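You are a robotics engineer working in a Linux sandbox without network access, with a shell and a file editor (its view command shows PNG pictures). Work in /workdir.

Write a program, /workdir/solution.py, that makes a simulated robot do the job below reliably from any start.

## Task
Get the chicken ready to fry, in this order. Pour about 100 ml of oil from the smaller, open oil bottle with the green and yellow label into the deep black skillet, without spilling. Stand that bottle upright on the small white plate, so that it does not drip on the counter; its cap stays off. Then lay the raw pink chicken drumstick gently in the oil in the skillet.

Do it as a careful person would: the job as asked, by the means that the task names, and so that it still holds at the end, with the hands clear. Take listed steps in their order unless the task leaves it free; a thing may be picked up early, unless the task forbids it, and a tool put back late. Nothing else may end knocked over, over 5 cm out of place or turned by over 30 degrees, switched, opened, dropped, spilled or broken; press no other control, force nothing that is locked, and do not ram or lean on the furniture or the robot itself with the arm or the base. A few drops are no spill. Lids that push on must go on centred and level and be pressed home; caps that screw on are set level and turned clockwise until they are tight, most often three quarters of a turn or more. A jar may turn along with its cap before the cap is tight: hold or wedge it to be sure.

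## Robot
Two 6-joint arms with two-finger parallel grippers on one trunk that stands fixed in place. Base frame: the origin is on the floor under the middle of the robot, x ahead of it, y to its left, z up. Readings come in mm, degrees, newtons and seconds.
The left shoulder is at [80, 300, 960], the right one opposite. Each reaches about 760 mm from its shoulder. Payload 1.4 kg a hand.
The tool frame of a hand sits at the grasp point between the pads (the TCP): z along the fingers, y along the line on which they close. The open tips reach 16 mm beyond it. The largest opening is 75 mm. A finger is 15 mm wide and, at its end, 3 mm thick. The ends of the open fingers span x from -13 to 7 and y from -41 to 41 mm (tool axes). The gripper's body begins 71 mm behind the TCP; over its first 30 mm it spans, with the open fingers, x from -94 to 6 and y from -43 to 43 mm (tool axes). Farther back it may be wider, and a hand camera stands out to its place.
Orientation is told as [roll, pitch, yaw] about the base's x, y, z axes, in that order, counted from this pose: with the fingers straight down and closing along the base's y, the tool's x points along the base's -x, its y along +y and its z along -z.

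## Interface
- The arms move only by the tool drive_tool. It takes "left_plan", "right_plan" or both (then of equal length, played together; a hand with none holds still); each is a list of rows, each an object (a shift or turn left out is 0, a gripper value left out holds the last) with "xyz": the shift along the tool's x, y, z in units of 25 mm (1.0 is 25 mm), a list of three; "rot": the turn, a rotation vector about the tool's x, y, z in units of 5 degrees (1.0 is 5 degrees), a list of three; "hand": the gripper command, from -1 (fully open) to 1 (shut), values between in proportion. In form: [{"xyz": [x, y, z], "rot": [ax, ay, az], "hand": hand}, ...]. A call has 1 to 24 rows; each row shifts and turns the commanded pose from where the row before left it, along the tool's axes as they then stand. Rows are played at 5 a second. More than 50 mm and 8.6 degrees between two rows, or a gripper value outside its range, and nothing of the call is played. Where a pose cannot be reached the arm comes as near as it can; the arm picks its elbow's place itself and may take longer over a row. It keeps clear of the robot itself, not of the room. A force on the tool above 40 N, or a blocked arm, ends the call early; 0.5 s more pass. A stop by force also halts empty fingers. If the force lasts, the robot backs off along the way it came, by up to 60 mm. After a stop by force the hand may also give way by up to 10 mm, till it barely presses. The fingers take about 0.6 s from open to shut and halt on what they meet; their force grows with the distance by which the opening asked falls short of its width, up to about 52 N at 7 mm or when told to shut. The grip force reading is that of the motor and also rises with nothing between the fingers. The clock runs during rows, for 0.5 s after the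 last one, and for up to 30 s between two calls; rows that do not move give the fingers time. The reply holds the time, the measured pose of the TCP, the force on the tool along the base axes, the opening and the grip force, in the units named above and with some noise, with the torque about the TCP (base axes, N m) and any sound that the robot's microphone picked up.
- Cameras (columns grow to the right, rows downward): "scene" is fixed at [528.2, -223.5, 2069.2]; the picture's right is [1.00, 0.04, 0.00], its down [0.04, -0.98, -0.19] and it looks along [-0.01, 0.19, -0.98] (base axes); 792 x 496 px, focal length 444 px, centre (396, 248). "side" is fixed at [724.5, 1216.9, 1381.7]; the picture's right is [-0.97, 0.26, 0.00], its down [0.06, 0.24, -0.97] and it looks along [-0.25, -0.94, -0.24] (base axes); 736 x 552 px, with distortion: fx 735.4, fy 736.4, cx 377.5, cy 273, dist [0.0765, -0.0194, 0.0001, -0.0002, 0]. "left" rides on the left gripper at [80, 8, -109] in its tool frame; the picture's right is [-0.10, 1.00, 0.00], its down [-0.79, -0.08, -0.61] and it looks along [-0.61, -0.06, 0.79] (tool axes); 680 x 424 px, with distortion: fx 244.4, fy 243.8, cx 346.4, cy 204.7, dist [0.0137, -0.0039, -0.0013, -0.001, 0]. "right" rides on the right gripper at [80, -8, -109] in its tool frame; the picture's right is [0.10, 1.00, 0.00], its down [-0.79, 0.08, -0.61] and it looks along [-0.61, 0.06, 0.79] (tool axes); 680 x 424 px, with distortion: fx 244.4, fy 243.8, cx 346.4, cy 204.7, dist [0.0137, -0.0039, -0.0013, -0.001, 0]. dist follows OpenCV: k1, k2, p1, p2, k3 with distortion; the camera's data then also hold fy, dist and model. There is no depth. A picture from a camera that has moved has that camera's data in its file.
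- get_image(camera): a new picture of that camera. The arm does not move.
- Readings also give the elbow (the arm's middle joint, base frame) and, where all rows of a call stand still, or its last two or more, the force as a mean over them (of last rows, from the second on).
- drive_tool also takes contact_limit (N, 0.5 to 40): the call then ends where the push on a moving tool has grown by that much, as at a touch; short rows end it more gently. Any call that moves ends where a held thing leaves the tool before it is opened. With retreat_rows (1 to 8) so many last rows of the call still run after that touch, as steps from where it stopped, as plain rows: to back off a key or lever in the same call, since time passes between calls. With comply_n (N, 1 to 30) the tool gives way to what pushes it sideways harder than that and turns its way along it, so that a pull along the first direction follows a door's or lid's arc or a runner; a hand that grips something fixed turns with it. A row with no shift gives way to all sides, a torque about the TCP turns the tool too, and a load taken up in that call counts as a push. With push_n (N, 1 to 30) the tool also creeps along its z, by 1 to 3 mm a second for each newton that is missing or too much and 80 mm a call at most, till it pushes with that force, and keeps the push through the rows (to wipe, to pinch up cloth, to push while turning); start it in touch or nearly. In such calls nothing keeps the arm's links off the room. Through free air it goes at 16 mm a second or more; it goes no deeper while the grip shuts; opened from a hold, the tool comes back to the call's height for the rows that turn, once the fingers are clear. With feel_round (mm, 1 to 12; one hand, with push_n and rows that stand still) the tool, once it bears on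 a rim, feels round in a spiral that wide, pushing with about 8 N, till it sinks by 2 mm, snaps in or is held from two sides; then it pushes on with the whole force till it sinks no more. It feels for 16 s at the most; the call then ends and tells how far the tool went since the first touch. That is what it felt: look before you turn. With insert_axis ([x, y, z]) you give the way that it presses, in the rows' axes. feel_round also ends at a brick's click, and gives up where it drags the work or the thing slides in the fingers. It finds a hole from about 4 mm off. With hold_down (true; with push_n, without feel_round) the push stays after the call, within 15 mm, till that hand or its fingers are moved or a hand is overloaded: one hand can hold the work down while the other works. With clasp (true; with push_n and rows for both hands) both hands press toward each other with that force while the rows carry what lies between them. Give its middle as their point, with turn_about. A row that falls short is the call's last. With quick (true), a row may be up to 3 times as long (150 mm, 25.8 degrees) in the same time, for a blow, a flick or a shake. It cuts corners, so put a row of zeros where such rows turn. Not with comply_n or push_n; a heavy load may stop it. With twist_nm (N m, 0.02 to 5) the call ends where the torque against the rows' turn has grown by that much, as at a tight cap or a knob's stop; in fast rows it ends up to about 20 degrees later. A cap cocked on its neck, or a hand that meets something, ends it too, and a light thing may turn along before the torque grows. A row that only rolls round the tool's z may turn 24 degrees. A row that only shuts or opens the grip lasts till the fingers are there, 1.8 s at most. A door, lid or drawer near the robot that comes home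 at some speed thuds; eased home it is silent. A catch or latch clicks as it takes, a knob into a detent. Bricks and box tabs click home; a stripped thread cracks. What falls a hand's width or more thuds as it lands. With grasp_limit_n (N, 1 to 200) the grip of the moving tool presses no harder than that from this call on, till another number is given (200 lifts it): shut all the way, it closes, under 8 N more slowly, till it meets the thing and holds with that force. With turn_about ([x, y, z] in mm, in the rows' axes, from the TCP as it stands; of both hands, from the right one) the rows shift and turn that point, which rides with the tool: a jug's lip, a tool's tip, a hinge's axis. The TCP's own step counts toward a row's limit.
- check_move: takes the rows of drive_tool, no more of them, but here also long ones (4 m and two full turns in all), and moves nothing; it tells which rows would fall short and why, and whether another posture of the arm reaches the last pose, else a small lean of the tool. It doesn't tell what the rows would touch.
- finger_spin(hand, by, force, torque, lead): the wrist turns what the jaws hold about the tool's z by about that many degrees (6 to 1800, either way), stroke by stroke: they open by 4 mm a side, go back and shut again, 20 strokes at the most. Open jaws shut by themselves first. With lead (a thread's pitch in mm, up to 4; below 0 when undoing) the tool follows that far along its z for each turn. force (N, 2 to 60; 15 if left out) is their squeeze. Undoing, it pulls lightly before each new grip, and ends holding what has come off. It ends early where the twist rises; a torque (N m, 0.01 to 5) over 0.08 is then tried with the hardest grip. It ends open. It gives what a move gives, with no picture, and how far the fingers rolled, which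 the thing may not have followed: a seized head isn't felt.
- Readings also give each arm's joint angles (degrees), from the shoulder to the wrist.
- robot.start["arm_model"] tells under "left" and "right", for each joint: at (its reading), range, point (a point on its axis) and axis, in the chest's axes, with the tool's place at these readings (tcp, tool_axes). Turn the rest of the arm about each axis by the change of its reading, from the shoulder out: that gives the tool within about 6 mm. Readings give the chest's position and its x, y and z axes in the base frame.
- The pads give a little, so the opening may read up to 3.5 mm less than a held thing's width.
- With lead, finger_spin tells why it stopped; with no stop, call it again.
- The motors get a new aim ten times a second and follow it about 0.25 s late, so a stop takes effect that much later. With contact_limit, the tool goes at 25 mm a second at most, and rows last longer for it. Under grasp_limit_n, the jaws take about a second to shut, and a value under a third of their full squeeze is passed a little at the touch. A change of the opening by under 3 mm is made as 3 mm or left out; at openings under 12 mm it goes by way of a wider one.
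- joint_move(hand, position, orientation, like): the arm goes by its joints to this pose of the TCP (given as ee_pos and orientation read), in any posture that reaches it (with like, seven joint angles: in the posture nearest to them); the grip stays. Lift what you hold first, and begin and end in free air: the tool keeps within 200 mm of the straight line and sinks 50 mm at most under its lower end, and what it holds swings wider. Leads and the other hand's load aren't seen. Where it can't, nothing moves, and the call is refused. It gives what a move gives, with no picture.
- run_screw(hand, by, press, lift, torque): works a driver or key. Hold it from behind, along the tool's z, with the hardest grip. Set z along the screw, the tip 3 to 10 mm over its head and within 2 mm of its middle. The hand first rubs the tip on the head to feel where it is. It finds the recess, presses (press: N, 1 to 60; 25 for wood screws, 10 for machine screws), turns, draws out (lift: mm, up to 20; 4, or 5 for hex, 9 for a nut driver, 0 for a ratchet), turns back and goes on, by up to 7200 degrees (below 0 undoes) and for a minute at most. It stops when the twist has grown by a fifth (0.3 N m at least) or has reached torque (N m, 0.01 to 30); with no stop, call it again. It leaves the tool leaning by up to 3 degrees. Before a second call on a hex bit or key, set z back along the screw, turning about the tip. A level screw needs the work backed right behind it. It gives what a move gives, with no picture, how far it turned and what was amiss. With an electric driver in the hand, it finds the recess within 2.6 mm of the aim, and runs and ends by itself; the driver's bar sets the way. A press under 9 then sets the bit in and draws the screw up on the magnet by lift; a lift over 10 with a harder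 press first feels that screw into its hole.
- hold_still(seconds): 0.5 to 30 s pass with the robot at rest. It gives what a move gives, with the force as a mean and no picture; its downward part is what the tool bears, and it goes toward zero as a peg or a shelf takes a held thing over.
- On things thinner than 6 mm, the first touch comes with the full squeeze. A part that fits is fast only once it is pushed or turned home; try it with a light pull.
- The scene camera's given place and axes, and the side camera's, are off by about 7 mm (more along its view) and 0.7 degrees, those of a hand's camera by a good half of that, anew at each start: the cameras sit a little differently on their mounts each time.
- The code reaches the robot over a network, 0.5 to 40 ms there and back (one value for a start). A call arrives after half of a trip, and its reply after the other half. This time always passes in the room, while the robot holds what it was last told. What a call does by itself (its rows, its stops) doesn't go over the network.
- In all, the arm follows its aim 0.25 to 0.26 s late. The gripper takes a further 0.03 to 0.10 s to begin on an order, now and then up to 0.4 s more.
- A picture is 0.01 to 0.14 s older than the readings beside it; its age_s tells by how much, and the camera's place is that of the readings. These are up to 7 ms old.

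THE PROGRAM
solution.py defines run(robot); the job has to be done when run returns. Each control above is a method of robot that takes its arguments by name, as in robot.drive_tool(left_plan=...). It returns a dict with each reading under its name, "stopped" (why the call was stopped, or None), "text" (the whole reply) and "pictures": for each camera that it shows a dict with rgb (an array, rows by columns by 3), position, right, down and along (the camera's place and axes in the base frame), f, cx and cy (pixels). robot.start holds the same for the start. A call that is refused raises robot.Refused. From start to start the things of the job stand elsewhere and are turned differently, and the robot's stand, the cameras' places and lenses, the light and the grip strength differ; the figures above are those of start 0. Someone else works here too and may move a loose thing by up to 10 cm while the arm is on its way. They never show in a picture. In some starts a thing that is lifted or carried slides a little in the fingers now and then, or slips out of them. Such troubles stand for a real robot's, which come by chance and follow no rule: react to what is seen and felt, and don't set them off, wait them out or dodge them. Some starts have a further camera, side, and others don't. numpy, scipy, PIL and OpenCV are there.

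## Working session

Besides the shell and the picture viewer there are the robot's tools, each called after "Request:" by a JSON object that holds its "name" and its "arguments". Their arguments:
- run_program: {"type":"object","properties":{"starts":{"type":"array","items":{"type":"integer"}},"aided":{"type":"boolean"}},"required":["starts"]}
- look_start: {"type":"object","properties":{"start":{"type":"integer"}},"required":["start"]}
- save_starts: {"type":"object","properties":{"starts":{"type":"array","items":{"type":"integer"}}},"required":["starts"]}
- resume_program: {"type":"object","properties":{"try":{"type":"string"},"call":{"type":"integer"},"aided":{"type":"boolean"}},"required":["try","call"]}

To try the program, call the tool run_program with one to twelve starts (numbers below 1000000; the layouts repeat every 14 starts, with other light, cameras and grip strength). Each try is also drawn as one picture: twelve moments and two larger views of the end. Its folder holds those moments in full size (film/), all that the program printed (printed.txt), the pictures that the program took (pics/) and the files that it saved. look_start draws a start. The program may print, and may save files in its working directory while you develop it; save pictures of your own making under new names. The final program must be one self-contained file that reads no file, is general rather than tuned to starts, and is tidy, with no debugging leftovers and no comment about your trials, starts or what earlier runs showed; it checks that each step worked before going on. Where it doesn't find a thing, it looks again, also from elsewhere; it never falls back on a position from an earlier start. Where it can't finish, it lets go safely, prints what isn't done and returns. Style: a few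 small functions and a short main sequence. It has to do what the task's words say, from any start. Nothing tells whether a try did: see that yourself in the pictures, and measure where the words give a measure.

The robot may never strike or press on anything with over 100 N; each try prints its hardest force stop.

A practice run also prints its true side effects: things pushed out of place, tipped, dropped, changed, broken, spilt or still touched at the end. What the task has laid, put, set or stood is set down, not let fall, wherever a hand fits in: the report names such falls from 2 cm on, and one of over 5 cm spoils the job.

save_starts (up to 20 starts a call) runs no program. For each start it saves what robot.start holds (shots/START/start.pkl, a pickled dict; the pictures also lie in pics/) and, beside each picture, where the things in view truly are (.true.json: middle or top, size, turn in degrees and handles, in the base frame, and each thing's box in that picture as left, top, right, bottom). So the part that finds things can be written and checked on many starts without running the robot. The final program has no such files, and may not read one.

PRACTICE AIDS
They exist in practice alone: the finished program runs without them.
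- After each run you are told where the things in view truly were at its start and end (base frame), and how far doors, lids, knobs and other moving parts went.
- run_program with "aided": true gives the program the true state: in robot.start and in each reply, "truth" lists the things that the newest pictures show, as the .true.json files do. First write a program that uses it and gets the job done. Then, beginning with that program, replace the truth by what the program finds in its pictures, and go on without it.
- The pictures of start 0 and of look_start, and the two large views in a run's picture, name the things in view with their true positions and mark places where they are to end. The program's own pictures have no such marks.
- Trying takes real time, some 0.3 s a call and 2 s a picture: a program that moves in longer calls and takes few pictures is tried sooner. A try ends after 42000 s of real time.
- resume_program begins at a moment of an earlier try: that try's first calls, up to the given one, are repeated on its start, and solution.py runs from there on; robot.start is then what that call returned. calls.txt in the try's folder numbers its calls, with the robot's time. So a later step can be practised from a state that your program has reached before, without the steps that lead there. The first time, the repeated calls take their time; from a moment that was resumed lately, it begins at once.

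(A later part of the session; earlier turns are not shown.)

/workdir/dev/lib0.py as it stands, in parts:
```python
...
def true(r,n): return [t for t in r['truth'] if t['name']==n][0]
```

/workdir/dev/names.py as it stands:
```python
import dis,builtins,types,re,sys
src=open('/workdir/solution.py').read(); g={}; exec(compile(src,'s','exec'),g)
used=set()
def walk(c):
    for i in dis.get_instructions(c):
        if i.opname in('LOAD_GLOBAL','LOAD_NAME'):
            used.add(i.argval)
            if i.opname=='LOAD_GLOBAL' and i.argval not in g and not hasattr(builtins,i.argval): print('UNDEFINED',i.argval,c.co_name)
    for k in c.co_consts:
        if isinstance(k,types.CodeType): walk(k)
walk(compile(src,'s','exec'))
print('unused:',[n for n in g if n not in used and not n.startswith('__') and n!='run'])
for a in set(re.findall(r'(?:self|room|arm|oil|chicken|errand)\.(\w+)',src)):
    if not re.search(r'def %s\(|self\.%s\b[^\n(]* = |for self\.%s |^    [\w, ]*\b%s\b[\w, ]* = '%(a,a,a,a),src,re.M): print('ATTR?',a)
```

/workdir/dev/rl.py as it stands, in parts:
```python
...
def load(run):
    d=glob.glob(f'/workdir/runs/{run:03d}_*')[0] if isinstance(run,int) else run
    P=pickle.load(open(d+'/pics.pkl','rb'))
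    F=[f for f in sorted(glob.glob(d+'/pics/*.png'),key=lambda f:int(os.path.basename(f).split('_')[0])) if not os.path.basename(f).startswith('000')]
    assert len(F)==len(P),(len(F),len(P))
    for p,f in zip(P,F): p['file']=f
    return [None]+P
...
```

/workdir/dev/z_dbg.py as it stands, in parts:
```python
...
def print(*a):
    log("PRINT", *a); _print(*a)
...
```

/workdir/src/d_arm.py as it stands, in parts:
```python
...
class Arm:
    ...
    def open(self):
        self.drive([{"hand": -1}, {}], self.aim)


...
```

```bash
cd /workdir; sed -n '560,1090p' solution.py
```

```text
        if "skillet" in self.seen:
            skillet, handle = self["skillet"], self.seen["skillet"].way
            section = np.stack([apart(balls, skillet), balls[..., 2] - COUNTER_Z], axis=-1)
            wall = np.array([[SKILLET_FLOOR_RADIUS, 0], [SKILLET_RADIUS, SKILLET_HEIGHT]])
            gaps += [segment_distance(section, *wall),
                     segment_distance(balls, skillet + 140 * handle + 60 * Z, skillet + 320 * handle + 84 * Z) - 13]
        if "bottle" in self.seen and reaching != "bottle":
            gaps.append(segment_distance(balls, self["bottle"], self["bottle"] + 210 * Z) - BOTTLE_RADIUS)
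        return (np.min(gaps, axis=0) - BALL_RADII).min(axis=1)

    def ease(self, arm, courses, **options):
        """For each list of poses, how much room it leaves to the things around and the joints' ends; under 0 is none."""
        places, axes = (np.array([[pose[i] for pose in course] for course in courses]) for i in (0, 1))
        joints = arm.joints_for(places, axes).reshape(-1, 6)
        slack = 2 * np.minimum(joints - JOINT_LOW, JOINT_HIGH - joints).min(axis=1)
        slack += 10 * (slack > 0)
        return np.minimum(slack, self.clearance(arm, joints, **options)).reshape(len(courses), -1).min(axis=1)

    def route(self, arm, goal):
        """Rows of joint angles that lead to the goal, straight or bowed so as to keep clear of things."""
        start = arm.joints_for(*arm.pose)
        low, high = np.minimum(JOINT_LOW, start), np.maximum(JOINT_HIGH, start)

        def bowed(bow, t):
            return np.clip(start + np.outer(t, goal - start) + np.outer(4 * t * (1 - t), bow), low, high)

        def cost(bow):
            joints = bowed(bow, np.linspace(0, 1, 24))
            behind = np.abs(arm.joints_for(*arm.posture(joints)[:2]) - joints).max() > 1
            return (np.maximum(45 - self.clearance(arm, joints, floor), 0) ** 2).sum() + bow @ bow / 4 + 1e6 * behind

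        floor = min(40, (arm.balls()[:, 2] - BALL_RADII).min() - COUNTER_Z - 15)
        bows = np.random.default_rng(0).normal(size=(120, 6)) * np.linspace(0, 25, 120)[:, None]
        bow = min(bows, key=cost)
        for count in itertools.count(2):
            joints = bowed(bow, np.r_[0, eased(count)])
            places, axes, _ = arm.posture(joints)
            if (np.linalg.norm(np.diff(places, axis=0), axis=1).max() < 35
                    and np.linalg.norm(turn_vector(axes[1:] @ axes[:-1].transpose(0, 2, 1)), axis=1).max() < 7):
                gaps = self.clearance(arm, joints, floor)
                if gaps.min() < min(0, gaps[0] - 3):
                    raise Again(f"no clear way for the {arm.name} arm")
                return list(zip(places, axes))

    def travel(self, arm, goal, check=None):
        """Take the empty hand to these joint angles."""
        poses = self.route(arm, goal)
        arm.glide(*poses[0])
        arm.command(poses[1:], check)
        if np.linalg.norm(poses[-1][0] - arm.place) > 25:
            arm.aim = arm.pose
            raise Again(f"the {arm.name} arm did not arrive")

    def park(self, posture=TUCKED):
        """Take both arms to this posture of the left one, by default out of the scene camera's way."""
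        for arm in sorted(self.arms, key=lambda arm: -apart(arm.place, arm.base)):
            goal = posture * (arm.side, 1, 1, 1, arm.side, arm.side)
            if arm.place[2] < COUNTER_Z + 80:
                arm.move(arm.place * (X + Y) + Z * (COUNTER_Z + 95), arm.axes)
            if np.abs(arm.joints_for(*arm.pose) - goal).max() > 6:
                self.travel(arm, goal)

    def survey(self, *names):
        """Find these things afresh, if need be with the arms turned elsewhere and through the hands' cameras."""
        missing = list(names)
        for posture, cameras in LOOKS:
            self.park(posture)
            for view in map(self.view, cameras):
                found = {name: thing for name in missing if (thing := FINDERS[name](view))}
                self.seen.update(found)
                missing = [name for name in missing if name not in found]
                if not missing:
                    return
        raise Unfinished(f"cannot find the {' and the '.join(missing)}")

# ---------------------------------------------------------------- steps that both things share

def attempt(step, times=7):
    for _ in range(times):
        try:
            return step()
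        except Again as trouble:
            print(f"{step.__name__}: {trouble}")
    raise Unfinished(f"{step.__name__} failed {times} times")


def choose(room, arm, options, course, liking, plenty=30, **clearance):
    """The option whose course(*option), a list of poses, is roomy and best liked."""
    ease = room.ease(arm, [course(*option) for option in options], **clearance)
    if ease.max() <= 0:
        raise Unfinished(f"the {arm.name} arm has no room for the {course.__name__}")
    merit = np.where(ease > 0, np.minimum(ease, plenty) + [liking(*option) for option in options] + ease / 100, -np.inf)
    return options[np.argmax(merit)]


def set_down(arm, place, axes):
    """Let the counter take over what the hand holds, which is to touch down near this pose."""
    arm.move(place + 18 * Z, axes, speed=70, within=5)
    arm.glide(place - 4 * Z, axes, speed=25)
    for _ in range(14):
        height = arm.place[2]
        if height - arm.aim[0][2] > 12:
            break
        arm.glide(arm.aim[0] - 5 * Z, axes, speed=20)
        if height - arm.place[2] < 2 and arm.place[2] - arm.aim[0][2] > 7:
            break
    else:
        raise Again("nothing bears the load")
    arm.glide(arm.place - 2 * Z, arm.axes, speed=30)


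class Errand:
    """The handling of one thing. Its kinds give the grip's force and the openings that mean a hold."""

    def __init__(self, room):
        self.room = room
        self.arm = self.taken_at = None
        self.slide = 0
        self.detours = itertools.cycle((0, 1, -1))

    def holding(self):
        if self.taken_at is None:
            return False
        self.arm.close(self.FORCE)
        return self.OPENINGS[0] < self.arm.opening < self.OPENINGS[1]

    def grip(self):
        self.taken_at, self.slide = self.arm.pose, 0
        if not self.holding():
            raise Again("the fingers missed")
        self.taken_at = self.arm.pose

    def pick_up(self):
        if not self.holding():
            self.withdraw()
            self.take()
        self.lift()

    def let_go(self):
        self.taken_at = None
        self.arm.open()

    def withdraw(self):
        if self.arm:
            self.let_go()
            self.back_off()
            self.arm = None
        self.room.park()

    def put_back(self):
        if self.holding():
            place, axes = self.taken_at
            if apart(place, self.arm.place) > 40:
                self.lift()
                self.arm.move(*self.in_reach(place * (X + Y) + Z * self.arm.place[2], axes), within=10)
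            set_down(self.arm, place + self.slide * Z, axes)
        self.withdraw()

    def in_reach(self, place, axes):
        return self.arm.drawn_in(place + self.SAG * Z, axes, JOINT_LOW[2] + 8)[0] - self.SAG * Z, axes


# ---------------------------------------------------------------- the oil

GRIP_HEIGHT, GRIP_DIP, STAND_OFF, CARRY_LIFT, SLIDE_LIMIT = 109, 20, 105, 110, 14
NEAR_LIP, STREAM_HEAD, AFTERFLOW = -11, 5, 1.5
BOTTLE_IN_HAND = hand_axes(0, GRIP_DIP).T @ Z
PALM_EDGE = np.array([6, 0, -59.0])


def level_way(axes):
    return unit(axes[:, 2] * (X + Y))


def choose_side_grip(room, arm, foot, slack=(0,), liked_swing=0):
    """The spot and the tool axes with which to hold an upright bottle whose foot is at, or slack short of, foot."""
    out = heading(foot - arm.base)

    def approach(swing, short):
        grip = foot - short * circle(out) + GRIP_HEIGHT * Z
        return [(grip - back * circle(out + swing) + up * Z, hand_axes(out + swing, GRIP_DIP))
                for back, up in [(STAND_OFF, 25), (60, 8), (30, 8), (0, 8), (0, Oil.SAG + 5)]]

    swing, short = choose(room, arm, list(itertools.product(range(-60, 61, 5), slack)), approach,
                          lambda swing, short: -abs(swing - liked_swing) / 6 - short / 2, floor=5, reaching="bottle")
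    return foot - short * circle(out), hand_axes(out + swing, GRIP_DIP)


class Gauge:
    """Follows the oil through one tipping of the bottle.

    Head is the oil's height over the lip, poured the millilitres gone, and flow the millilitres gone per reading.
    """

    def __init__(self, poured):
        self.readings = []
        self.earlier = self.poured = poured
        self.head, self.flow = NEAR_LIP, 0

    def add(self, reading):
        self.readings.append(reading)
        readings = np.array(self.readings)
        _, amounts, heads = readings[..., readings[:, 0].sum(axis=0).argmax()].T
        first = ndimage.median_filter(amounts * (heads > NEAR_LIP), 5, mode="constant").max()
        self.poured = self.earlier + max(0, first - amounts[-3:].mean())
        self.flow = -np.polyfit(range(5), np.pad(amounts, (4, 0), "edge")[-5:], 1)[0]
        self.head = heads[-1]


class Oil(Errand):
    """The bottle's part of the job."""
    FORCE, OPENINGS, SAG = 16, (55, 72), 25

    def __init__(self, room):
        super().__init__(room)
        self.gauge = Gauge(0)

    def face(self, foot, axes):
        """Look at the standing bottle: its foot as the arm reads it, and the hand's pose square round its body."""
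        seen = measure_bottle(self.arm.look(), foot, Z)
        if seen is None or seen[1][2] < np.cos(np.radians(12)):
            raise Again("the hand camera shows no upright bottle")
        foot, axis = seen
        return foot, (foot + GRIP_HEIGHT * axis, turn(np.degrees(np.cross(Z, axis))) @ axes)

    def take(self):
        room = self.room
        room.survey("skillet", "plate", "bottle")
        arm = min(room.arms, key=lambda arm: max(apart(room[name], arm.base) for name in ("bottle", "plate")))
        foot, axes = choose_side_grip(room, arm, room["bottle"], liked_swing=20 * next(self.detours))
        way = level_way(axes)
        room.travel(arm, arm.joints_for(foot + Z * (GRIP_HEIGHT + 35) - way * STAND_OFF, axes),
                    lambda: room.watch("bottle", "skillet"))
        self.arm = arm
        first, (place, square) = self.face(foot, axes)
        if apart(first, foot) > 55:
            raise Again("the bottle is not where it stood")
        for back in (60, 36, 34, 32, 30):
            arm.move(place - way * back, square, speed=70, within=3)
            foot, (place, square) = self.face(first, axes)
            if apart(foot, first) > 20:
                raise Again("the bottle moved")
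            if back < 40 and abs((place - arm.place) @ square[:, 1]) < 1:
                break
        arm.move(place - way * 4, square, speed=35, within=3)
        self.level, self.counter_z = turn(-Z * heading(way)) @ square, foot[2]
        self.grip()
        room.shift = (foot - room.seen.pop("bottle").place) * (X + Y)

    def upright(self, axes):
        return turn(Z * heading(axes[:, 2])) @ self.level

    def lift(self):
        arm = self.arm
        away = unit((arm.place - self.room["skillet"]) * (X + Y))
        place = arm.place * (X + Y) + 10 * away + Z * (self.counter_z + GRIP_HEIGHT + CARRY_LIFT)
        arm.move(*self.in_reach(place + self.slide * Z, self.upright(arm.axes)), speed=80, within=10)
        self.held()

    def held(self):
        """A picture of the bottle in the hand, its foot and its axis; notes how far it has slid in the fingers.

        With its label out of sight it is taken to have slid down to its shoulder.
        """
        arm = self.arm
        for _ in range(3):
            axis, across, view = arm.axes @ BOTTLE_IN_HAND, arm.axes[:, 1], arm.look()
            view.rgb[round(view.project(arm.place + arm.axes @ PALM_EDGE)[1]):] = np.nan
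            squash = (arm.opening + 2.5) / 2 / BOTTLE_RADIUS
            seen = measure_bottle(view, arm.place - GRIP_HEIGHT * axis, axis, GRIP_HEIGHT - 12, squash)
            if seen:
                break
        foot, axis = seen or (arm.place - BOTTLE_SHOULDER * axis, axis)
        self.slide = (arm.place - foot) @ axis - GRIP_HEIGHT
        return view, foot - across * ((foot - arm.place) @ across), unit(axis - across * (axis @ across))

    def has_slid(self):
        return abs(self.slide) > SLIDE_LIMIT

    def read_gauge(self):
        for _ in range(4):
            view, foot, axis = self.held()
            if self.has_slid():
                break
            reading = measure_oil(view, foot, axis)
            if reading[0].max() > 0.004:
                return self.gauge.add(reading)
        raise Again("cannot see the oil in the bottle")

    def plan_pour(self):
        """The hand's pose for each tilt, with the mouth coming down over the skillet and the camera under the oil line."""
        skillet = self.room["skillet"]

        def pose(tilt, side, swing, short, height):
            yaw = heading(skillet - self.arm.base) + swing
            toward = side * circle(yaw + 90)
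            place = skillet - toward * (BOTTLE_HEIGHT - GRIP_HEIGHT + 15) - circle(yaw) * short
            place = place + Z * np.interp(tilt, (35, 75), (GRIP_HEIGHT + CARRY_LIFT, height))
            axes = turn(np.cross(Z, toward) * tilt) @ hand_axes(yaw - 12.5 * side + 3.3 * self.arm.side, GRIP_DIP)
            return self.in_reach(place, axes) if tilt < 60 else (place, axes)

        def pouring(*option):
            poses = [pose(tilt, *option) for tilt in (0, 35, 68, 75, 85, 100)]
            return poses + [(place + self.SAG * Z, axes) for place, axes in poses[::2]]

        def liking(side, swing, short, height):
            carry = apart(pose(0, side, swing, short, height)[0], self.arm.place)
            return -abs(swing) / 12 - short / 5 - height / 2.5 - carry / 50

        options = list(itertools.product((1, -1), range(-50, 51, 10), (0, 20, 40, 60), range(150, 201, 10)))
        option = choose(self.room, self.arm, options, pouring, liking, plenty=22, floor=25)
        return lambda tilt: (pose(tilt, *option)[0] + Z * (self.counter_z - COUNTER_Z), pose(tilt, *option)[1])

    def tip(self, by, speed=30):
        """Tip further without making up for the sag, which would jolt the oil."""
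        (place, axes), before, after = self.arm.aim, self.tilted(self.tilt), self.tilted(self.tilt + by)
        self.tilt += by
        if self.tilt > 115:
            raise Unfinished("the oil does not run")
        self.arm.glide(place + after[0] - before[0], axes @ before[1].T @ after[1], speed)

    def bring_to_lip(self):
        """Tip the bottle till the oil rests just under its lip, and gauge it there."""
        steady = 0
        while steady < 3:
            self.tip(np.clip((NEAR_LIP / 2 - self.gauge.head) / 3, 0, 4))
            self.arm.wait(1)
            self.read_gauge()
            steady = steady + 1 if self.gauge.head > NEAR_LIP else 0

    def let_run(self):
        """Keep a thin stream going, and cut it off so that what still runs out makes up the measure."""
        gauge = self.gauge
        while True:
            self.tip(np.clip((STREAM_HEAD - gauge.head) / 3, 0.25, 3) if gauge.flow < 12 else 0, speed=45)
            self.read_gauge()
            if gauge.poured + AFTERFLOW * (gauge.flow + gauge.head) > OIL_ML:
                return self.tip(-7, speed=70)

    def pour(self):
        if self.has_slid():
            self.put_back()
        self.pick_up()
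        if self.has_slid():
            raise Again("the bottle has slid in the fingers")
        self.tilted, self.gauge = self.plan_pour(), Gauge(self.gauge.poured)
        self.arm.move(*self.tilted(0), within=10)
        self.room.watch("skillet")
        try:
            for self.tilt in (35, 67):
                self.arm.move(*self.tilted(self.tilt), within=10)
            self.bring_to_lip()
            while self.gauge.poured < OIL_ML - NEAR_ENOUGH_ML:
                self.room.watch("skillet")
                self.let_run()
                self.bring_to_lip()
        finally:
            for tilt in (67, 35, 0):
                self.arm.move(*self.tilted(min(tilt, self.tilt)))
        print(f"Poured about {self.gauge.poured:.0f} ml.")

    def stands_on_plate(self):
        self.withdraw()
        self.room.survey("bottle", "plate")
        return apart(self.room["bottle"], self.room["plate"]) < PLATE_RADIUS - BOTTLE_RADIUS - 10

    def stand_on_plate(self):
        if not self.holding() and self.stands_on_plate():
            return
        self.pick_up()
        if self.has_slid():
            self.lift()
        room, arm = self.room, self.arm
        spot, axes = choose_side_grip(room, arm, room["plate"] + PLATE_FLOOR * Z, (0, 10, 20))
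        arm.move(*self.in_reach(spot * (X + Y) + Z * arm.place[2], self.upright(axes)), within=10,
                 check=lambda: room.watch("plate", "skillet"))
        _, foot, axis = self.held()
        righting = turn(np.degrees(np.cross(axis, self.upright(axes) @ BOTTLE_IN_HAND)))
        spot = spot + Z * (self.counter_z - COUNTER_Z)
        set_down(arm, spot + righting @ (arm.place - foot), righting @ arm.axes)
        self.let_go()
        _, (place, square) = self.face(spot, axes)
        arm.move(arm.place + square[:, 1] * ((place - arm.place) @ square[:, 1]), arm.axes)
        if not self.stands_on_plate():
            raise Again("the bottle does not stand on the plate")

    def back_off(self):
        arm = self.arm
        self.room.seen.setdefault("bottle", Thing(arm.place * (X + Y) + COUNTER_Z * Z - self.room.shift))
        arm.move(arm.place - level_way(arm.axes) * 40 + Z * 4, arm.axes, speed=40)
        arm.move(arm.place - level_way(arm.axes) * 55 + Z * 25, arm.axes)


# ---------------------------------------------------------------- the chicken

MEAT_LIFT, BALANCE = 100, 12
FAR_LOOK, NEAR_LOOK = np.array([[-25, 0, -95], [-30, 0, -45]])


def meat_axes(yaw, dip, lean):
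    return turn(circle(yaw) * lean) @ hand_axes(yaw, dip)


class Chicken(Errand):
    """The drumstick's part of the job."""
    FORCE, OPENINGS, SAG = 12, (25, 62), 0

    def __init__(self, room):
        super().__init__(room)
        self.laid = False

    def plan_laying(self, arm, dip, lean, bone):
        """The roomiest pose at which the drumstick, with its bone turned so far from the hand's yaw, lies in the skillet."""
        skillet, poses, merits = self.room["skillet"], [], []
        out = heading(skillet - arm.base)
        for swing in range(-90, 91, 15):
            axes = meat_axes(out + swing, dip, lean)
            for ahead, aside in itertools.product(range(-60, 61, 15), (-30, 0, 30)):
                place = skillet + turn(Z * out) @ [ahead, aside, DRUMSTICK_MIDDLE]
                ends = apart(place + np.outer((-50, 82), circle(out + swing + bone)), skillet).max()
                if ends < SKILLET_FLOOR_RADIUS - 10:
                    poses.append((place, axes))
                    merits.append(SKILLET_FLOOR_RADIUS + 5 - ends)
        ease = self.room.ease(arm, [[(place + Z * up, axes) for up in (0, 25, 50, 75)] for place, axes in poses],
                              floor=0, reaching="drumstick")
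        merits = np.minimum(ease, merits) + np.array(merits) / 20
        return merits.max(), poses[np.argmax(merits)]

    def plan_grip(self):
        room = self.room
        yaw = heading(room.seen["drumstick"].way)
        place = room["drumstick"] + DRUMSTICK_MIDDLE * Z + BALANCE * circle(yaw)
        options = list(itertools.product(range(35, 91, 5), (0, -12, 12, -24, 24), (0, -20, 20, 180, 160, 200)))
        grips, liked_lean = [], 12 * next(self.detours)
        for arm in room.arms:
            ease = room.ease(arm, [[(place + shift, axes) for shift in (0, axes @ NEAR_LOOK, axes @ FAR_LOOK, 70 * Z)]
                                   for axes in (meat_axes(yaw - bone, dip, lean) for dip, lean, bone in options)],
                             floor=20, reaching="drumstick")
            grips += [(min(e, 25) - abs(lean - liked_lean) / 2 + dip / 20 - 25 * (bone % 180 > 0), e, arm, (dip, lean, bone))
                      for e, (dip, lean, bone) in zip(ease, options) if e > 0]
        best = None
        for merit, ease, arm, option in sorted(grips, key=lambda grip: -grip[0]):
            if best and merit < best[0]:
                break
            laying = self.plan_laying(arm, *option)[0]
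            merit -= max(0, min(ease, 25) - laying)
            if laying > 0 and (best is None or merit > best[0]):
                best = merit, arm, option
        if best is None:
            raise Unfinished("no arm can bring the drumstick to the skillet")
        return best[1:]

    def sight(self, expected, yaw, within):
        """The middle of the drumstick's meat as the arm reads it."""
        meat = measure_meat(self.arm.look(), expected, yaw, within)
        if meat is None:
            raise Again("the hand camera does not show the drumstick where it lay")
        return meat

    def take(self):
        room = self.room
        room.survey("skillet", "drumstick")
        arm, self.hold = self.plan_grip()
        dip, lean, bone = self.hold
        meat, yaw = room["drumstick"] + DRUMSTICK_MIDDLE * Z, heading(room.seen["drumstick"].way)
        axes = meat_axes(yaw - bone, dip, lean)
        room.travel(arm, arm.joints_for(meat + axes @ FAR_LOOK, axes), lambda: room.watch("skillet", "drumstick"))
        self.arm = arm
        meat = self.sight(meat, yaw, within=50)
        arm.move(meat + BALANCE * circle(yaw) + axes @ NEAR_LOOK, axes, speed=80, within=6)
        meat = self.sight(meat, yaw, within=22)
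        room.shift = (meat - room.seen["drumstick"].place) * (X + Y)
        place = meat + BALANCE * circle(yaw) + Z * (2 + abs(lean) / 4)
        arm.move(place + 14 * Z, axes, speed=60, within=5)
        arm.move(place, axes, speed=40)
        self.grip()

    def lift(self):
        place = self.arm.place * (X + Y) + Z * (self.taken_at[0][2] + MEAT_LIFT)
        self.arm.move(*self.in_reach(place, self.arm.axes), speed=80, within=8)

    def lies_in_oil(self):
        self.withdraw()
        self.room.survey("skillet", "drumstick")
        return apart(self.room["drumstick"], self.room["skillet"]) < SKILLET_FLOOR_RADIUS - 15

    def lay(self):
        if not self.holding() and self.lies_in_oil():
            if self.laid:
                return
            raise Unfinished("it fell into the skillet instead of being laid there")
        self.pick_up()
        ease, (place, axes) = self.plan_laying(self.arm, *self.hold)
        if ease < -5:
            self.put_back()
            raise Again("the skillet is out of reach with this grip")
        place = place * (X + Y) + Z * self.taken_at[0][2]
        self.arm.move(place + Z * MEAT_LIFT, axes, within=6)
        self.room.watch("skillet")
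        if not self.holding():
            raise Again("the drumstick is not in the fingers")
        set_down(self.arm, place, axes)
        self.laid = True
        if not self.lies_in_oil():
            raise Again("the drumstick does not lie in the skillet")

    def back_off(self):
        arm = self.arm
        if arm.place[2] < COUNTER_Z + MEAT_LIFT:
            arm.move(arm.place * (X + Y) + Z * (COUNTER_Z + DRUMSTICK_MIDDLE + MEAT_LIFT), arm.axes, speed=70)


def run(robot):
    room = Room(robot)
    oil, chicken = Oil(room), Chicken(room)
    steps = [("pour the oil", oil.pour), ("stand the bottle on the plate", oil.stand_on_plate),
             ("lay the drumstick in the oil", chicken.lay)]
    try:
        while steps:
            attempt(steps[0][1])
            del steps[0]
    except (Unfinished, robot.Refused) as trouble:
        print(f"Not done: {', '.join(name for name, _ in steps)} ({trouble}).")
        for errand in (oil, chicken):
            try:
                attempt(errand.put_back)
            except (Unfinished, robot.Refused) as trouble:
                print(f"The hand is not clear ({trouble}).")
```

```bash
cd /workdir; ls runs/030_start311/pics | grep png | awk -F_ '$1>=131' | tr '\n' ' '; echo; cat dev/mont.py; ls dev dev/src* ; cat dev/build.sh
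```

```text
131_scene.png 132_right.png 141_right.png 150_scene.png 151_scene.png 152_scene.png 155_scene.png 157_scene.png 158_left.png 160_left.png 172_scene.png 173_scene.png 176_scene.png 178_scene.png 179_left.png 181_left.png 194_scene.png 210_scene.png 226_scene.png 242_scene.png 258_scene.png 274_scene.png 
import sys,cv2,numpy as np
# usage: mont.py out cols width files...   (file may end with :x0,y0,x1,y1 for a crop)
out,cols,w=sys.argv[1],int(sys.argv[2]),int(sys.argv[3])
ims=[]
for f in sys.argv[4:]:
    c=None
    if ':' in f: f,c=f.split(':'); c=list(map(int,c.split(',')))
    im=cv2.imread(f)
    if c: im=im[c[1]:c[3],c[0]:c[2]]
    im=cv2.resize(im,(w,int(im.shape[0]*w/im.shape[1])),interpolation=cv2.INTER_AREA if w<im.shape[1] else cv2.INTER_CUBIC)
    p=f.split('/'); lab=(p[1]+' ' if len(p)>2 else '')+p[-1][:-4]
    cv2.putText(im,lab,(2,11),cv2.FONT_HERSHEY_SIMPLEX,0.38,(255,0,255),1)
    ims.append(im)
rows=[]
for i in range(0,len(ims),cols):
    r=ims[i:i+cols]; h=max(a.shape[0] for a in r)
    r=[np.pad(a,((0,h-a.shape[0]),(0,0),(0,0))) for a in r]
    r+= [np.zeros((h,w,3),np.uint8)]*(cols-len(r))
    rows.append(np.hstack(r))
cv2.imwrite(out,np.vstack(rows))
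dev:
a.png
b.png
build.sh
cache.py
cal_fingers.py
chicken_tail.py
crop.py
ds.py
ed.py
geo.py
grip_tail.py
kin.py
lay.pkl
lib0.py
look_tail.py
mc_meat.py
mock.py
mont.py
names.py
o1.txt
o2.txt
pl.sh
rl.py
sc0.png
sc12.png
sc16.png
sc4.png
sc8.png
sides.png
spill_tail.py
src_bak1
src_bak2
src_bak3
src_bak4
summ.py
t1.py
t10.py
t11.py
t13.py
t2.py
t3.py
t4.py
t5.py
t6.py
t7.py
t8.py
t9.py
t_met.py
t_pan.py
test_plan.py
test_scene.py
z_dbg.py

dev/src_bak1:
a_base.py
b_scene.py
c_close.py
d_arm.py
e_job.py

dev/src_bak2:
a_base.py
b_scene.py
c_close.py
d_arm.py
e_job.py

dev/src_bak3:
a_base.py
b_scene.py
c_close.py
d_arm.py
e_job.py

dev/src_bak4:
a_base.py
b_scene.py
c_close.py
d_arm.py
e_job.py
#!/bin/bash
# build.sh [final]
cd /workdir
if [ "$1" = final ]; then cat src/*.py | grep -v '#dbg' > solution.py; else cat src/*.py dev/z_dbg.py > solution.py; fi
python3 -m py_compile solution.py && wc -l solution.py
python3 dev/names.py
```

```bash
cd /workdir; P=runs/030_start311/pics; python3 dev/mont.py /tmp/m.png 2 680 $P/158_left.png $P/160_left.png $P/179_left.png $P/181_left.png; python3 dev/mont.py /tmp/m2.png 3 450 $P/157_scene.png:280,0,520,240 $P/172_scene.png:280,0,520,240 $P/173_scene.png:280,0,520,240 $P/178_scene.png:280,0,520,240 $P/194_scene.png:280,60,520,300 $P/274_scene.png:280,60,520,300; ls src; wc -l src/*; cat dev/z_dbg.py
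```

```text
a_base.py
b_scene.py
c_close.py
d_arm.py
e_job.py
  101 src/a_base.py
  124 src/b_scene.py
  157 src/c_close.py
  256 src/d_arm.py
  466 src/e_job.py
 1104 total


_T = [0]
def _f(v):
    if isinstance(v, (tuple, list)): return "(" + " ".join(_f(x) for x in v) + ")"
    if isinstance(v, np.ndarray): return "[" + " ".join("%.1f" % x for x in v.ravel()) + "]"
    if isinstance(v, (float, np.floating)): return "%.1f" % v
    return str(v)
_LOG = []
def log(*a):
    _LOG.append("%6.1f p%d " % (_T[0], len(_PICS)) + " ".join(_f(x) for x in a))
_print = print
def print(*a):
    log("PRINT", *a); _print(*a)
_PICS = []
class _Spy:
    def __init__(s, r):
        s.r = r; s.start = r.start; s.Refused = r.Refused; s.last = r.start
    def __getattr__(s, n):
        def call(**k):
            rep = getattr(s.r, n)(**k)
            if n == "get_image":
                pic = {a: b for a, b in rep["pictures"][k["camera"]].items() if a != "rgb"}
                _PICS.append(dict(camera=k["camera"], pic=pic, truth=rep.get("truth"), read={a: b for a, b in s.last.items() if a not in ("pictures", "text", "truth", "arm_model")}))
            else:
                s.last = rep; _T[0] = rep.get("time", _T[0])
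                extra = [l for l in rep["text"].splitlines() if any(w in l for w in ("sound", "reach", "stopped", "left the", "heard"))]
                if extra or rep["stopped"]: log("REPLY", rep["stopped"], *extra)
            return rep
        return call
_run = run
def run(robot):
    import pickle, traceback
    try:
        _run(_Spy(robot))
    except Exception:
        log(traceback.format_exc()); _print(traceback.format_exc().splitlines()[-1])
    finally:
        open("log.txt", "w").write("\n".join(_LOG) + "\n")
        pickle.dump(_PICS, open("pics.pkl", "wb"))
```

View /tmp/m.png

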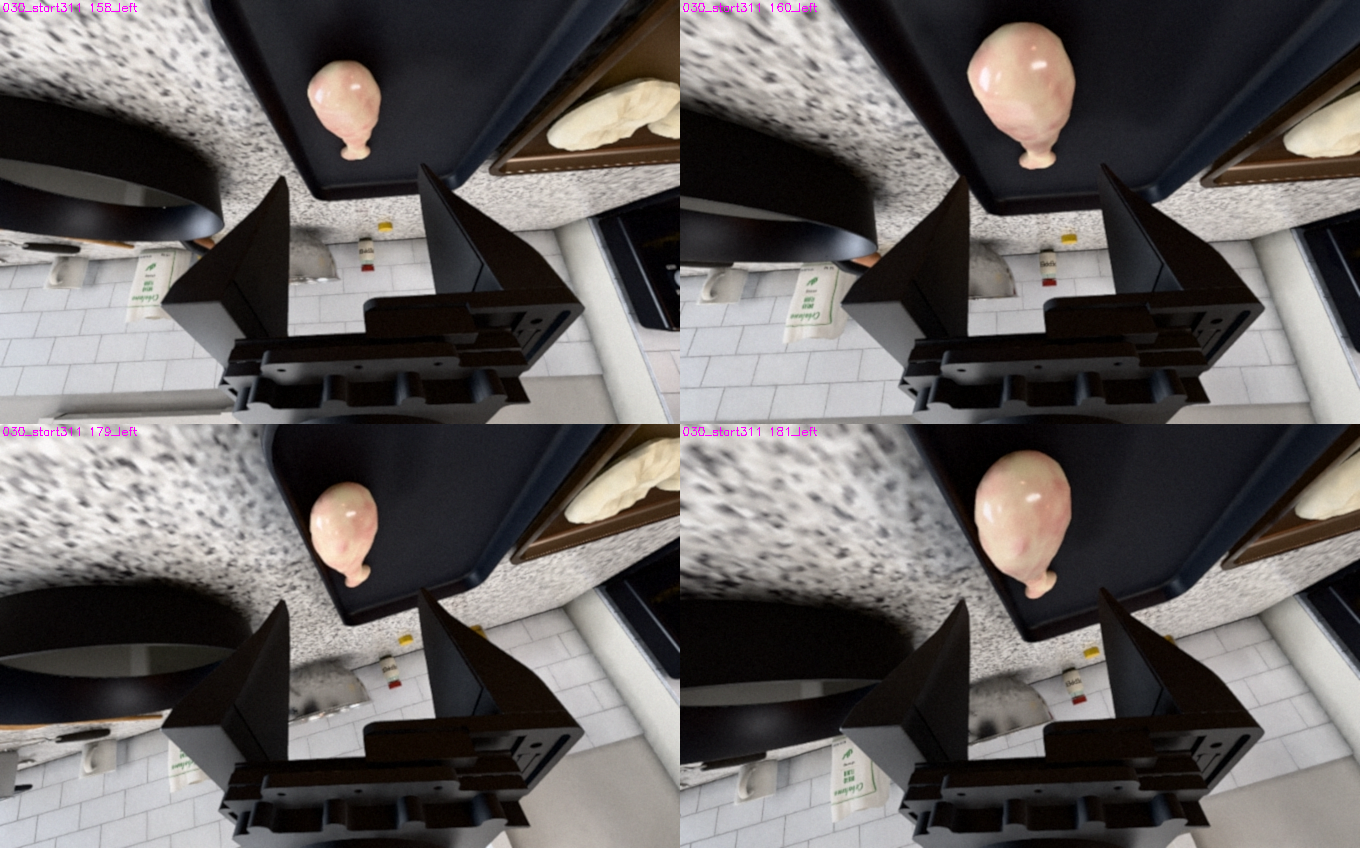

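View /tmp/m2.png

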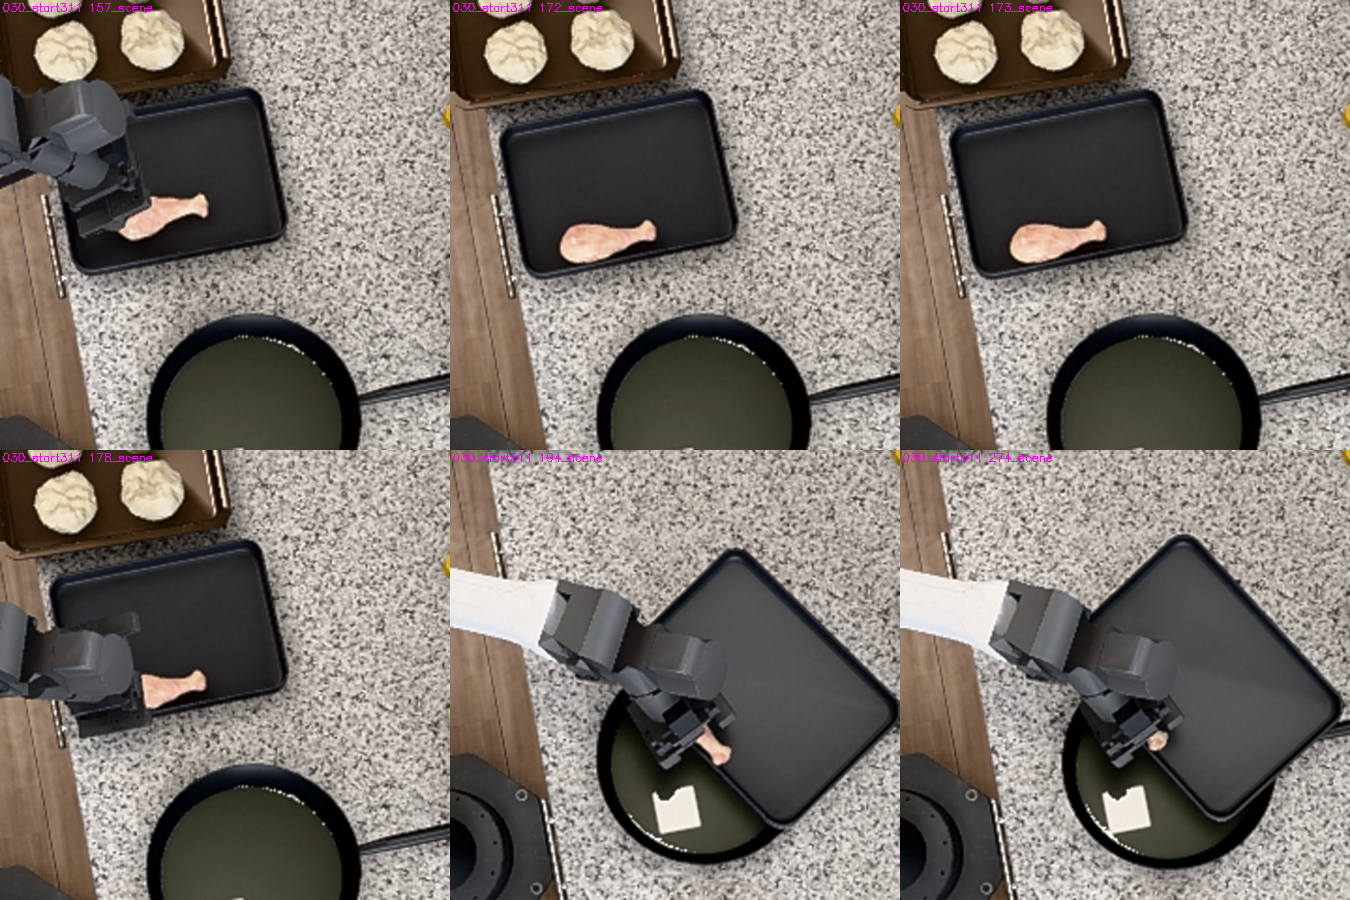

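```bash
cd /workdir; grep -H "^lay" runs/*/printed.txt | cut -c1-170; echo; ls runs | wc -l; ls shots | wc -l; ls shots | tr '\n' ' '; ls shots/200 shots/200/pics 2>/dev/null; python3 - <<'E'
import json,glob
f=sorted(glob.glob('/workdir/shots/200/**/*scene*.true.json',recursive=True))
print(f)
d=json.load(open(f[0]))
for t in (d if isinstance(d,list) else d.get('things',d)):
    if 'chicken' in str(t) or 'baking sheet' in str(t): print(t)
E
cat dev/chicken_tail.py; cat dev/test_scene.py | head -60; nproc; free -g
```

```text
runs/013_start0/printed.txt:lay: the hand camera does not show the drumstick where it lay
runs/013_start0/printed.txt:lay: the hand camera does not show the drumstick where it lay
runs/013_start0/printed.txt:lay: the hand camera does not show the drumstick where it lay
runs/013_start0/printed.txt:lay: the hand camera does not show the drumstick where it lay
runs/013_start0/printed.txt:lay: the hand camera does not show the drumstick where it lay
runs/013_start11/printed.txt:lay: the left arm did not arrive
runs/013_start11/printed.txt:lay: the left arm did not arrive
runs/013_start11/printed.txt:lay: the left arm did not arrive
runs/013_start11/printed.txt:lay: the left arm did not arrive
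runs/013_start11/printed.txt:lay: the left arm did not arrive
runs/013_start12/printed.txt:lay: the right arm was stopped: stopped in row 1 (right hand): the arm was blocked; the commanded pose is now the measured one
runs/013_start12/printed.txt:lay: the right arm was stopped: stopped in row 2 (right hand): the force on the tool passed its limit at 40 N (the readings are from after th
runs/013_start12/printed.txt:lay: the right arm was stopped: stopped in row 3 (right hand): the force on the tool passed its limit at 40 N (the readings are from after th
runs/013_start12/printed.txt:lay: the right arm was stopped: stopped in row 3 (right hand): the force on the tool passed its limit at 40 N (the readings are from after th
runs/013_start12/printed.txt:lay: the right arm was stopped: stopped in row 3 (right hand): the force on the tool passed its limit at 40 N (the readings are from after th
runs/014_start10/printed.txt:lay: the left arm was stopped: stopped in row 4 (left hand): the held thing left the tool; the commanded pose is now the measured one
runs/020_start2/printed.txt:lay: the hand camera does not show the drumstick where it lay
runs/020_start2/printed.txt:lay: the hand camera does not show the drumstick where it lay
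runs/020_start2/printed.txt:lay: the hand camera does not show the drumstick where it lay
runs/020_start2/printed.txt:lay: the hand camera does not show the drumstick where it lay
runs/020_start2/printed.txt:lay: the hand camera does not show the drumstick where it lay
runs/021_start7/printed.txt:lay: the left arm was stopped: stopped in row 11 (left hand): the held thing left the tool; the commanded pose is now the measured one
runs/022_start106/printed.txt:lay: stopped in row 10 (left hand): the held thing left the tool; the commanded pose is now the measured one
runs/022_start114/printed.txt:lay: stopped in row 9 (left hand): the held thing left the tool; the commanded pose is now the measured one
runs/024_start110/printed.txt:lay: stopped in row 8 (right hand): the held thing left the tool; the commanded pose is now the measured one
runs/029_start303/printed.txt:lay: stopped in row 7 (left hand): the held thing left the tool; the commanded pose is now the measured one
runs/030_start311/printed.txt:lay: stopped in row 11 (left hand): the held thing left the tool; the commanded pose is now the measured one
runs/030_start311/printed.txt:lay: the left arm does not follow
runs/030_start311/printed.txt:lay: the left arm does not follow
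runs/030_start311/printed.txt:lay: the left arm does not follow
runs/030_start311/printed.txt:lay: the left arm does not follow
runs/030_start311/printed.txt:lay: the left arm does not follow
runs/030_start311/printed.txt:lay: the left arm does not follow

94
119
0 1 10 11 12 13 14 15 16 17 18 19 2 20 200 201 202 203 204 205 206 207 208 209 21 210 211 212 213 214 215 216 217 218 219 22 220 221 222 223 224 225 226 227 228 229 23 230 231 232 233 234 235 236 237 238 239 24 240 241 242 243 244 245 246 247 248 249 25 251 252 253 254 255 256 257 258 259 26 27 28 29 3 30 31 32 33 34 35 36 37 38 39 4 40 41 44 46 47 48 5 51 52 53 54 55 6 60 66 67 68 69 7 8 81 82 9 95 96 shots/200:
pics
start.pkl

shots/200/pics:
000_left.json
000_left.png
000_left.true.json
000_right.json
000_right.png
000_right.true.json
000_scene.json
000_scene.png
000_scene.true.json
000_side.json
000_side.png
000_side.true.json
['/workdir/shots/200/pics/000_scene.true.json']
{'name': 'chicken drumstick', 'centre': [532.0, 337.0, 938.0], 'size': [128.0, 53.0, 38.0], 'yaw': 0.0, 'tilt': 0, 'foot_top_z': [919.0, 957.0], 'box': [555, 200, 604, 255]}
{'name': 'chicken tray', 'centre': [550.0, 380.0, 929.0], 'size': [210.0, 290.0, 28.0], 'yaw': 90.0, 'tilt': 0, 'foot_top_z': [915.0, 943.0], 'box': [521, 147, 687, 308]}

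def _run(robot):
    room = Room(robot)
    for arm in room.arms:
        room.park(arm)
    attempt(Chicken(room).lay)
exec(open('/workdir/dev/ds.py').read())
SC=[];DF=[];W=[None]
pk=Plan.peak
def peak(self,score,least):
    score=score*self.possible(self.points); d=apart(self.points,W[0]); SC.extend([score[d<45].max(),score[d>70].max()]); return pk(self,score,0)
Plan.peak=peak
df=drumstick_fit
def drumstick_fit(p,c):
    r=df(p,c); DF.append(r); return r
rows=[];N=[];rng=np.random.default_rng(int(sys.argv[1]) if len(sys.argv)>1 else 0)
for n,pic,T in dataset():
    v=View(worse(pic,rng) if len(sys.argv)>1 else pic); SC.clear();DF.clear(); R={}
    for k in FINDERS: W[0]=T[k]; R[k]=FINDERS[k](v)
    e=R['skillet'].place-T['skillet']; dr=R['drumstick']; dc=T['drumstick']+e; N.append(n)
    rows.append([apart(e,0),(heading(R['skillet'].way)-T['handle']+180)%360-180,apart(R['plate'].place-e,T['plate']),apart(R['bottle'].place-e,T['bottle']),*SC,apart(dr[0],dc) if dr else 999,heading(dr[1])-T['dyaw'] if dr else 999,min([9]+[f[0] for f in DF if apart(f[1][0],dc)<40]),min([9]+[f[0] for f in DF if apart(f[1][0],dc)>60]),counter_colour(v).mean()])
table(rows,N,'sk handle plate bottle skS sk2 plS pl2 boS bo2 drum dyaw dfit dfit2 counter')
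2
               total        used        free      shared  buff/cache   available
Mem:               3           0           3           0           0           3
Swap:              0           0           0
```

```bash
cd /workdir; cat dev/mock.py; grep -n "#dbg" src/*.py
```

```text
"""mock.py first last : kinematic mock with random troubles"""
import sys,pickle,glob,types,traceback,collections
G={'log':lambda *a:None}
exec(''.join(open(f).read() for f in sorted(glob.glob('/workdir/src/*.py'))),G); globals().update({k:v for k,v in G.items() if k!='__name__'})
try: LAY=pickle.load(open('/workdir/dev/lay.pkl','rb'))
except Exception:
    LAY=[]
    for s in range(14):
        st=pickle.load(open(f'/workdir/shots/{s}/start.pkl','rb')); r=Room(types.SimpleNamespace(start=st))
        LAY.append(({k:v for k,v in st.items() if k!='pictures'},{k:tuple(v) for k,v in r.seen.items()}))
    pickle.dump(LAY,open('/workdir/dev/lay.pkl','wb'))
class V:
    def __init__(s,p): s.place=np.zeros(3); s.rgb=np.zeros((2,2,3))
    def project(s,p): return np.zeros(2)
class W:
    Refused=type('Refused',(Exception,),{})
    def __init__(s,seed,kind):
        s.rng=r=np.random.default_rng(seed); st,th=LAY[seed%14]; s.start=dict(st,pictures={'scene':0}); s.th={k:Thing(v[0].copy(),v[1]) for k,v in th.items()}
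        s.cmd={}; s.open={}; s.held=None; s.ml=s.ml0=r.uniform(290,430); s.n=0; s.kind=kind; s.done=False; s.note=''
        for n in('left','right'):
            a=Arm(s,n); s.cmd[n]=a.pose; s.open[n]=75
        s.at=r.integers(5,150); s.dist=r.uniform(60,260)
    def pose(s,n):
        p,R=s.cmd[n]
        if s.held and s.held[0]==n:
            low=(p+R@s.held[2])[2]-COUNTER_Z
            if low<0: p=p-Z*low
        return p,R
    def reply(s,stopped=None):
        d=dict(stopped=stopped)
        for n in s.cmd:
            p,R=s.pose(n); d[n+'_ee_pos']=p; d[n+'_orientation']=Rotation.from_matrix(R@FINGERS_DOWN).as_euler('xyz',degrees=True); d[n+'_grip_width']=s.open[n]
            if stopped: s.cmd[n]=p,R
        return d
    def bottle(s):
        if s.held and s.held[1]=='bottle':
            p,R=s.pose(s.held[0]); return p+R@s.held[2],R@s.held[3]
        return s.th['bottle'].place,Z
    def head(s):
        sl=-np.tan(np.arcsin(min(s.bottle()[1][2],.9))); h=np.arange(-400,30,.5)
        return np.interp(s.ml,oil_volume(lambda z:h-13+sl*(z-233)),h)
    def release(s,scatter=0):
        n,k,o,w=s.held; p,R=s.pose(n); s.held=None
        s.th[k]=Thing((p+R@o+s.rng.normal(size=3)*scatter)*(X+Y)+Z*COUNTER_Z,None if k=='bottle' else turn(Z*s.rng.normal()*scatter*1.5)@unit(R@w*(X+Y)))
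    def hold_still(s,seconds): return s.reply()
    def get_image(s,camera): return {'pictures':{camera:0}}
    def shove(s,k):
        rad=dict(skillet=135,plate=100,bottle=35,drumstick=45); fwd=LAY[s.seed%14][1]['drumstick'][1]; edge=LAY[s.seed%14][1]['drumstick'][0]@fwd-80
        for _ in range(200):
            d=circle(s.rng.uniform(0,360))*s.rng.uniform(40,100); p=s.th[k].place+d
            if all(apart(p,s.th[o].place)>rad[k]+rad[o]+5 for o in rad if o!=k and not(s.held and s.held[1]==o)) and p@fwd-rad[k]*.7>edge:
                s.th[k]=Thing(p,s.th[k].way); s.note='%s by %s'%(k,d[:2].round()); return
    def drive_tool(s,grasp_limit_n=None,**pl):
        (n,rows),=pl.items(); n=n[:-5]; s.n+=1; assert 1<=len(rows)<=24 and s.n<1500
        for r in rows:
            if np.linalg.norm(r.get('xyz',0))>2 or np.linalg.norm(r.get('rot',0))*5>8.6: s.note+=' LONGROW'; raise s.Refused('long row')
        if s.kind=='refuse' and s.n==s.at: raise s.Refused('test')
        for r in rows:
            p,R=s.cmd[n]; s.cmd[n]=p,R=p+R@np.array(r.get('xyz',[0,0,0]))*25,R@turn(np.array(r.get('rot',[0,0,0.]))*5)
            if r.get('hand')==-1:
                s.open[n]=75
                if s.held and s.held[0]==n:
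                    if (p+R@s.held[2])[2]>COUNTER_Z+10: s.note+=' DROP'
                    s.release()
            if r.get('hand')==1 and not s.held:
                s.open[n]=0
                for k,h,o in(('bottle',109,65),('drumstick',23,47)):
                    t=s.th[k]
                    if np.linalg.norm(t.place+Z*h-p)<25: s.held=(n,k,R.T@(t.place-p),R.T@(Z if k=='bottle' else t.way)); s.open[n]=o
            if not s.done:
                k=s.kind.split()
                if k[0]=='move' and np.linalg.norm(s.th[k[1]].place+Z*100-p)<s.dist+(60 if k[2]!='-' else 0) and (s.held[1] if s.held else '-')==k[2] and s.n>6 and (k[1]!='plate' or s.ml<s.ml0-50) and (k[1]!='drumstick' or s.ml<s.ml0-50):
                    s.shove(k[1]); s.done=True
                if k[0]=='slip' and s.held and s.held[1]==k[1] and (p+R@s.held[2])[2]>COUNTER_Z+80:
                    s.release(20); s.open[n]=0; s.done=True; s.note='yaw %.0f'%heading(s.th['drumstick'].way); return s.reply('slip')
                if k[0]=='slide' and s.held and s.held[1]=='bottle' and (p+R@s.held[2])[2]>COUNTER_Z+80 and s.bottle()[1][2]>.9 and (k[1]=='early' or s.ml<s.ml0-50):
                    s.held=(n,'bottle',s.held[2]-s.held[3]*s.rng.uniform(15,45),s.held[3]); s.done=True
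                if k[0]=='stop' and s.n==s.at and s.rng.random()<.4: s.done=True; return s.reply('force')
        if s.held and s.held[1]=='bottle' and s.bottle()[1][2]<.5 and s.head()>1:
            f,a=s.bottle(); s.ml-=s.head()**2/7
            if apart(f+233*a,s.th['skillet'].place)>120 and 'SPILL' not in s.note: s.note+=' SPILL'
        return s.reply()
KINDS=['move bottle -','move drumstick -','move skillet bottle','move skillet drumstick','move plate bottle','slip bottle','slip drumstick','stop','refuse','slide early','slide late']
if __name__=='__main__':
  kinds=[k for k in KINDS if len(sys.argv)<4 or sys.argv[3] in k]; tally=collections.Counter()
  for seed in range(int(sys.argv[1]),int(sys.argv[2])):
    kind=kinds[seed//14%len(kinds)]; w=W(seed,kind); w.seed=seed; out=[]
    G.update(View=V,camera_shift=lambda *a:np.zeros(3),print=out.append,
      measure_bottle=lambda v,e,*a:w.bottle() if np.linalg.norm(w.bottle()[0]-e)<150 else None,
      measure_oil=lambda *a:(np.full(160,.02),np.full(160,w.ml+w.rng.normal()*4),np.full(160,w.head()+w.rng.normal()*.7)),
      measure_meat=lambda v,e,y,within:(m if np.linalg.norm((m:=w.th['drumstick'].place+23*Z)-e)<within else None))
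    G['FINDERS'].update({k:(lambda v,near=None,k=k:w.th[k]) for k in w.th})
    try: G['run'](w)
    except Exception: out.append('CRASH '+traceback.format_exc()[-400:])
    ok=abs(w.ml0-w.ml-100)<16 and apart(w.th['bottle'].place,w.th['plate'].place)<35 and apart(w.th['drumstick'].place,w.th['skillet'].place)<90 and not w.held and not any(x in w.note for x in('SPILL','DROP','LONG'))
    if kind=='refuse': ok=not w.held and not w.note and len([o for o in out if 'Poured' not in o])<=1
    tally[kind,ok]+=1
    if not ok: print(seed,'L%d'%(seed%14),kind,w.note,'ml %.0f'%(w.ml0-w.ml),[o for o in dict.fromkeys(out) if 'Poured' not in o and 'moved' not in o],flush=True)
  print({k:'%d/%d'%(tally[k,True],tally[k,True]+tally[k,False]) for k in kinds})
src/c_close.py:38:    log("camera", met * 100, shift)  #dbg
src/c_close.py:91:    log("met", best[0] * 100)  #dbg
src/c_close.py:155:    log("meat met", sorted([round(m * 100) for m, _ in fits])[-6:])  #dbg
src/d_arm.py:163:            log("watch", name, thing and thing.place - self.seen[name].place)  #dbg
src/e_job.py:18:    log(course.__name__, arm.name, options[np.argmax(merit)], ease[np.argmax(merit)])  #dbg
src/e_job.py:28:        log("down", arm.place - place, arm.aim[0] - place)  #dbg
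src/e_job.py:52:        log("holding", self.arm.opening, self.arm.place)  #dbg
src/e_job.py:136:        log("fill", amounts[-1], self.head, TILT_ERRORS[readings[:, 0].sum(axis=0).argmax()], reading[0].max() * 1000, first, self.poured)  #dbg
src/e_job.py:153:        log("face", foot, axis * 100, self.arm.place, self.arm.camera_shift)  #dbg
src/e_job.py:201:            log("held", seen and ((seen[0] + GRIP_HEIGHT * seen[1] - arm.place) @ arm.axes, seen[1] @ arm.axes * 100, np.degrees(np.arccos(seen[1][2]))), arm.opening, arm.place)  #dbg
src/e_job.py:296:        log("bottle off centre", self.room["bottle"] - self.room["plate"])  #dbg
src/e_job.py:390:        log("sight", meat - expected, yaw)  #dbg
src/e_job.py:397:        log("meat grip", arm.name, self.hold)  #dbg
src/e_job.py:407:        log("shift", room.shift)  #dbg
src/e_job.py:420:        log("drumstick off centre", self.room["drumstick"] - self.room["skillet"])  #dbg
src/e_job.py:430:        log("laying ease", ease)  #dbg
src/e_job.py:437:        log("over", place); self.arm.look()  #dbg
```

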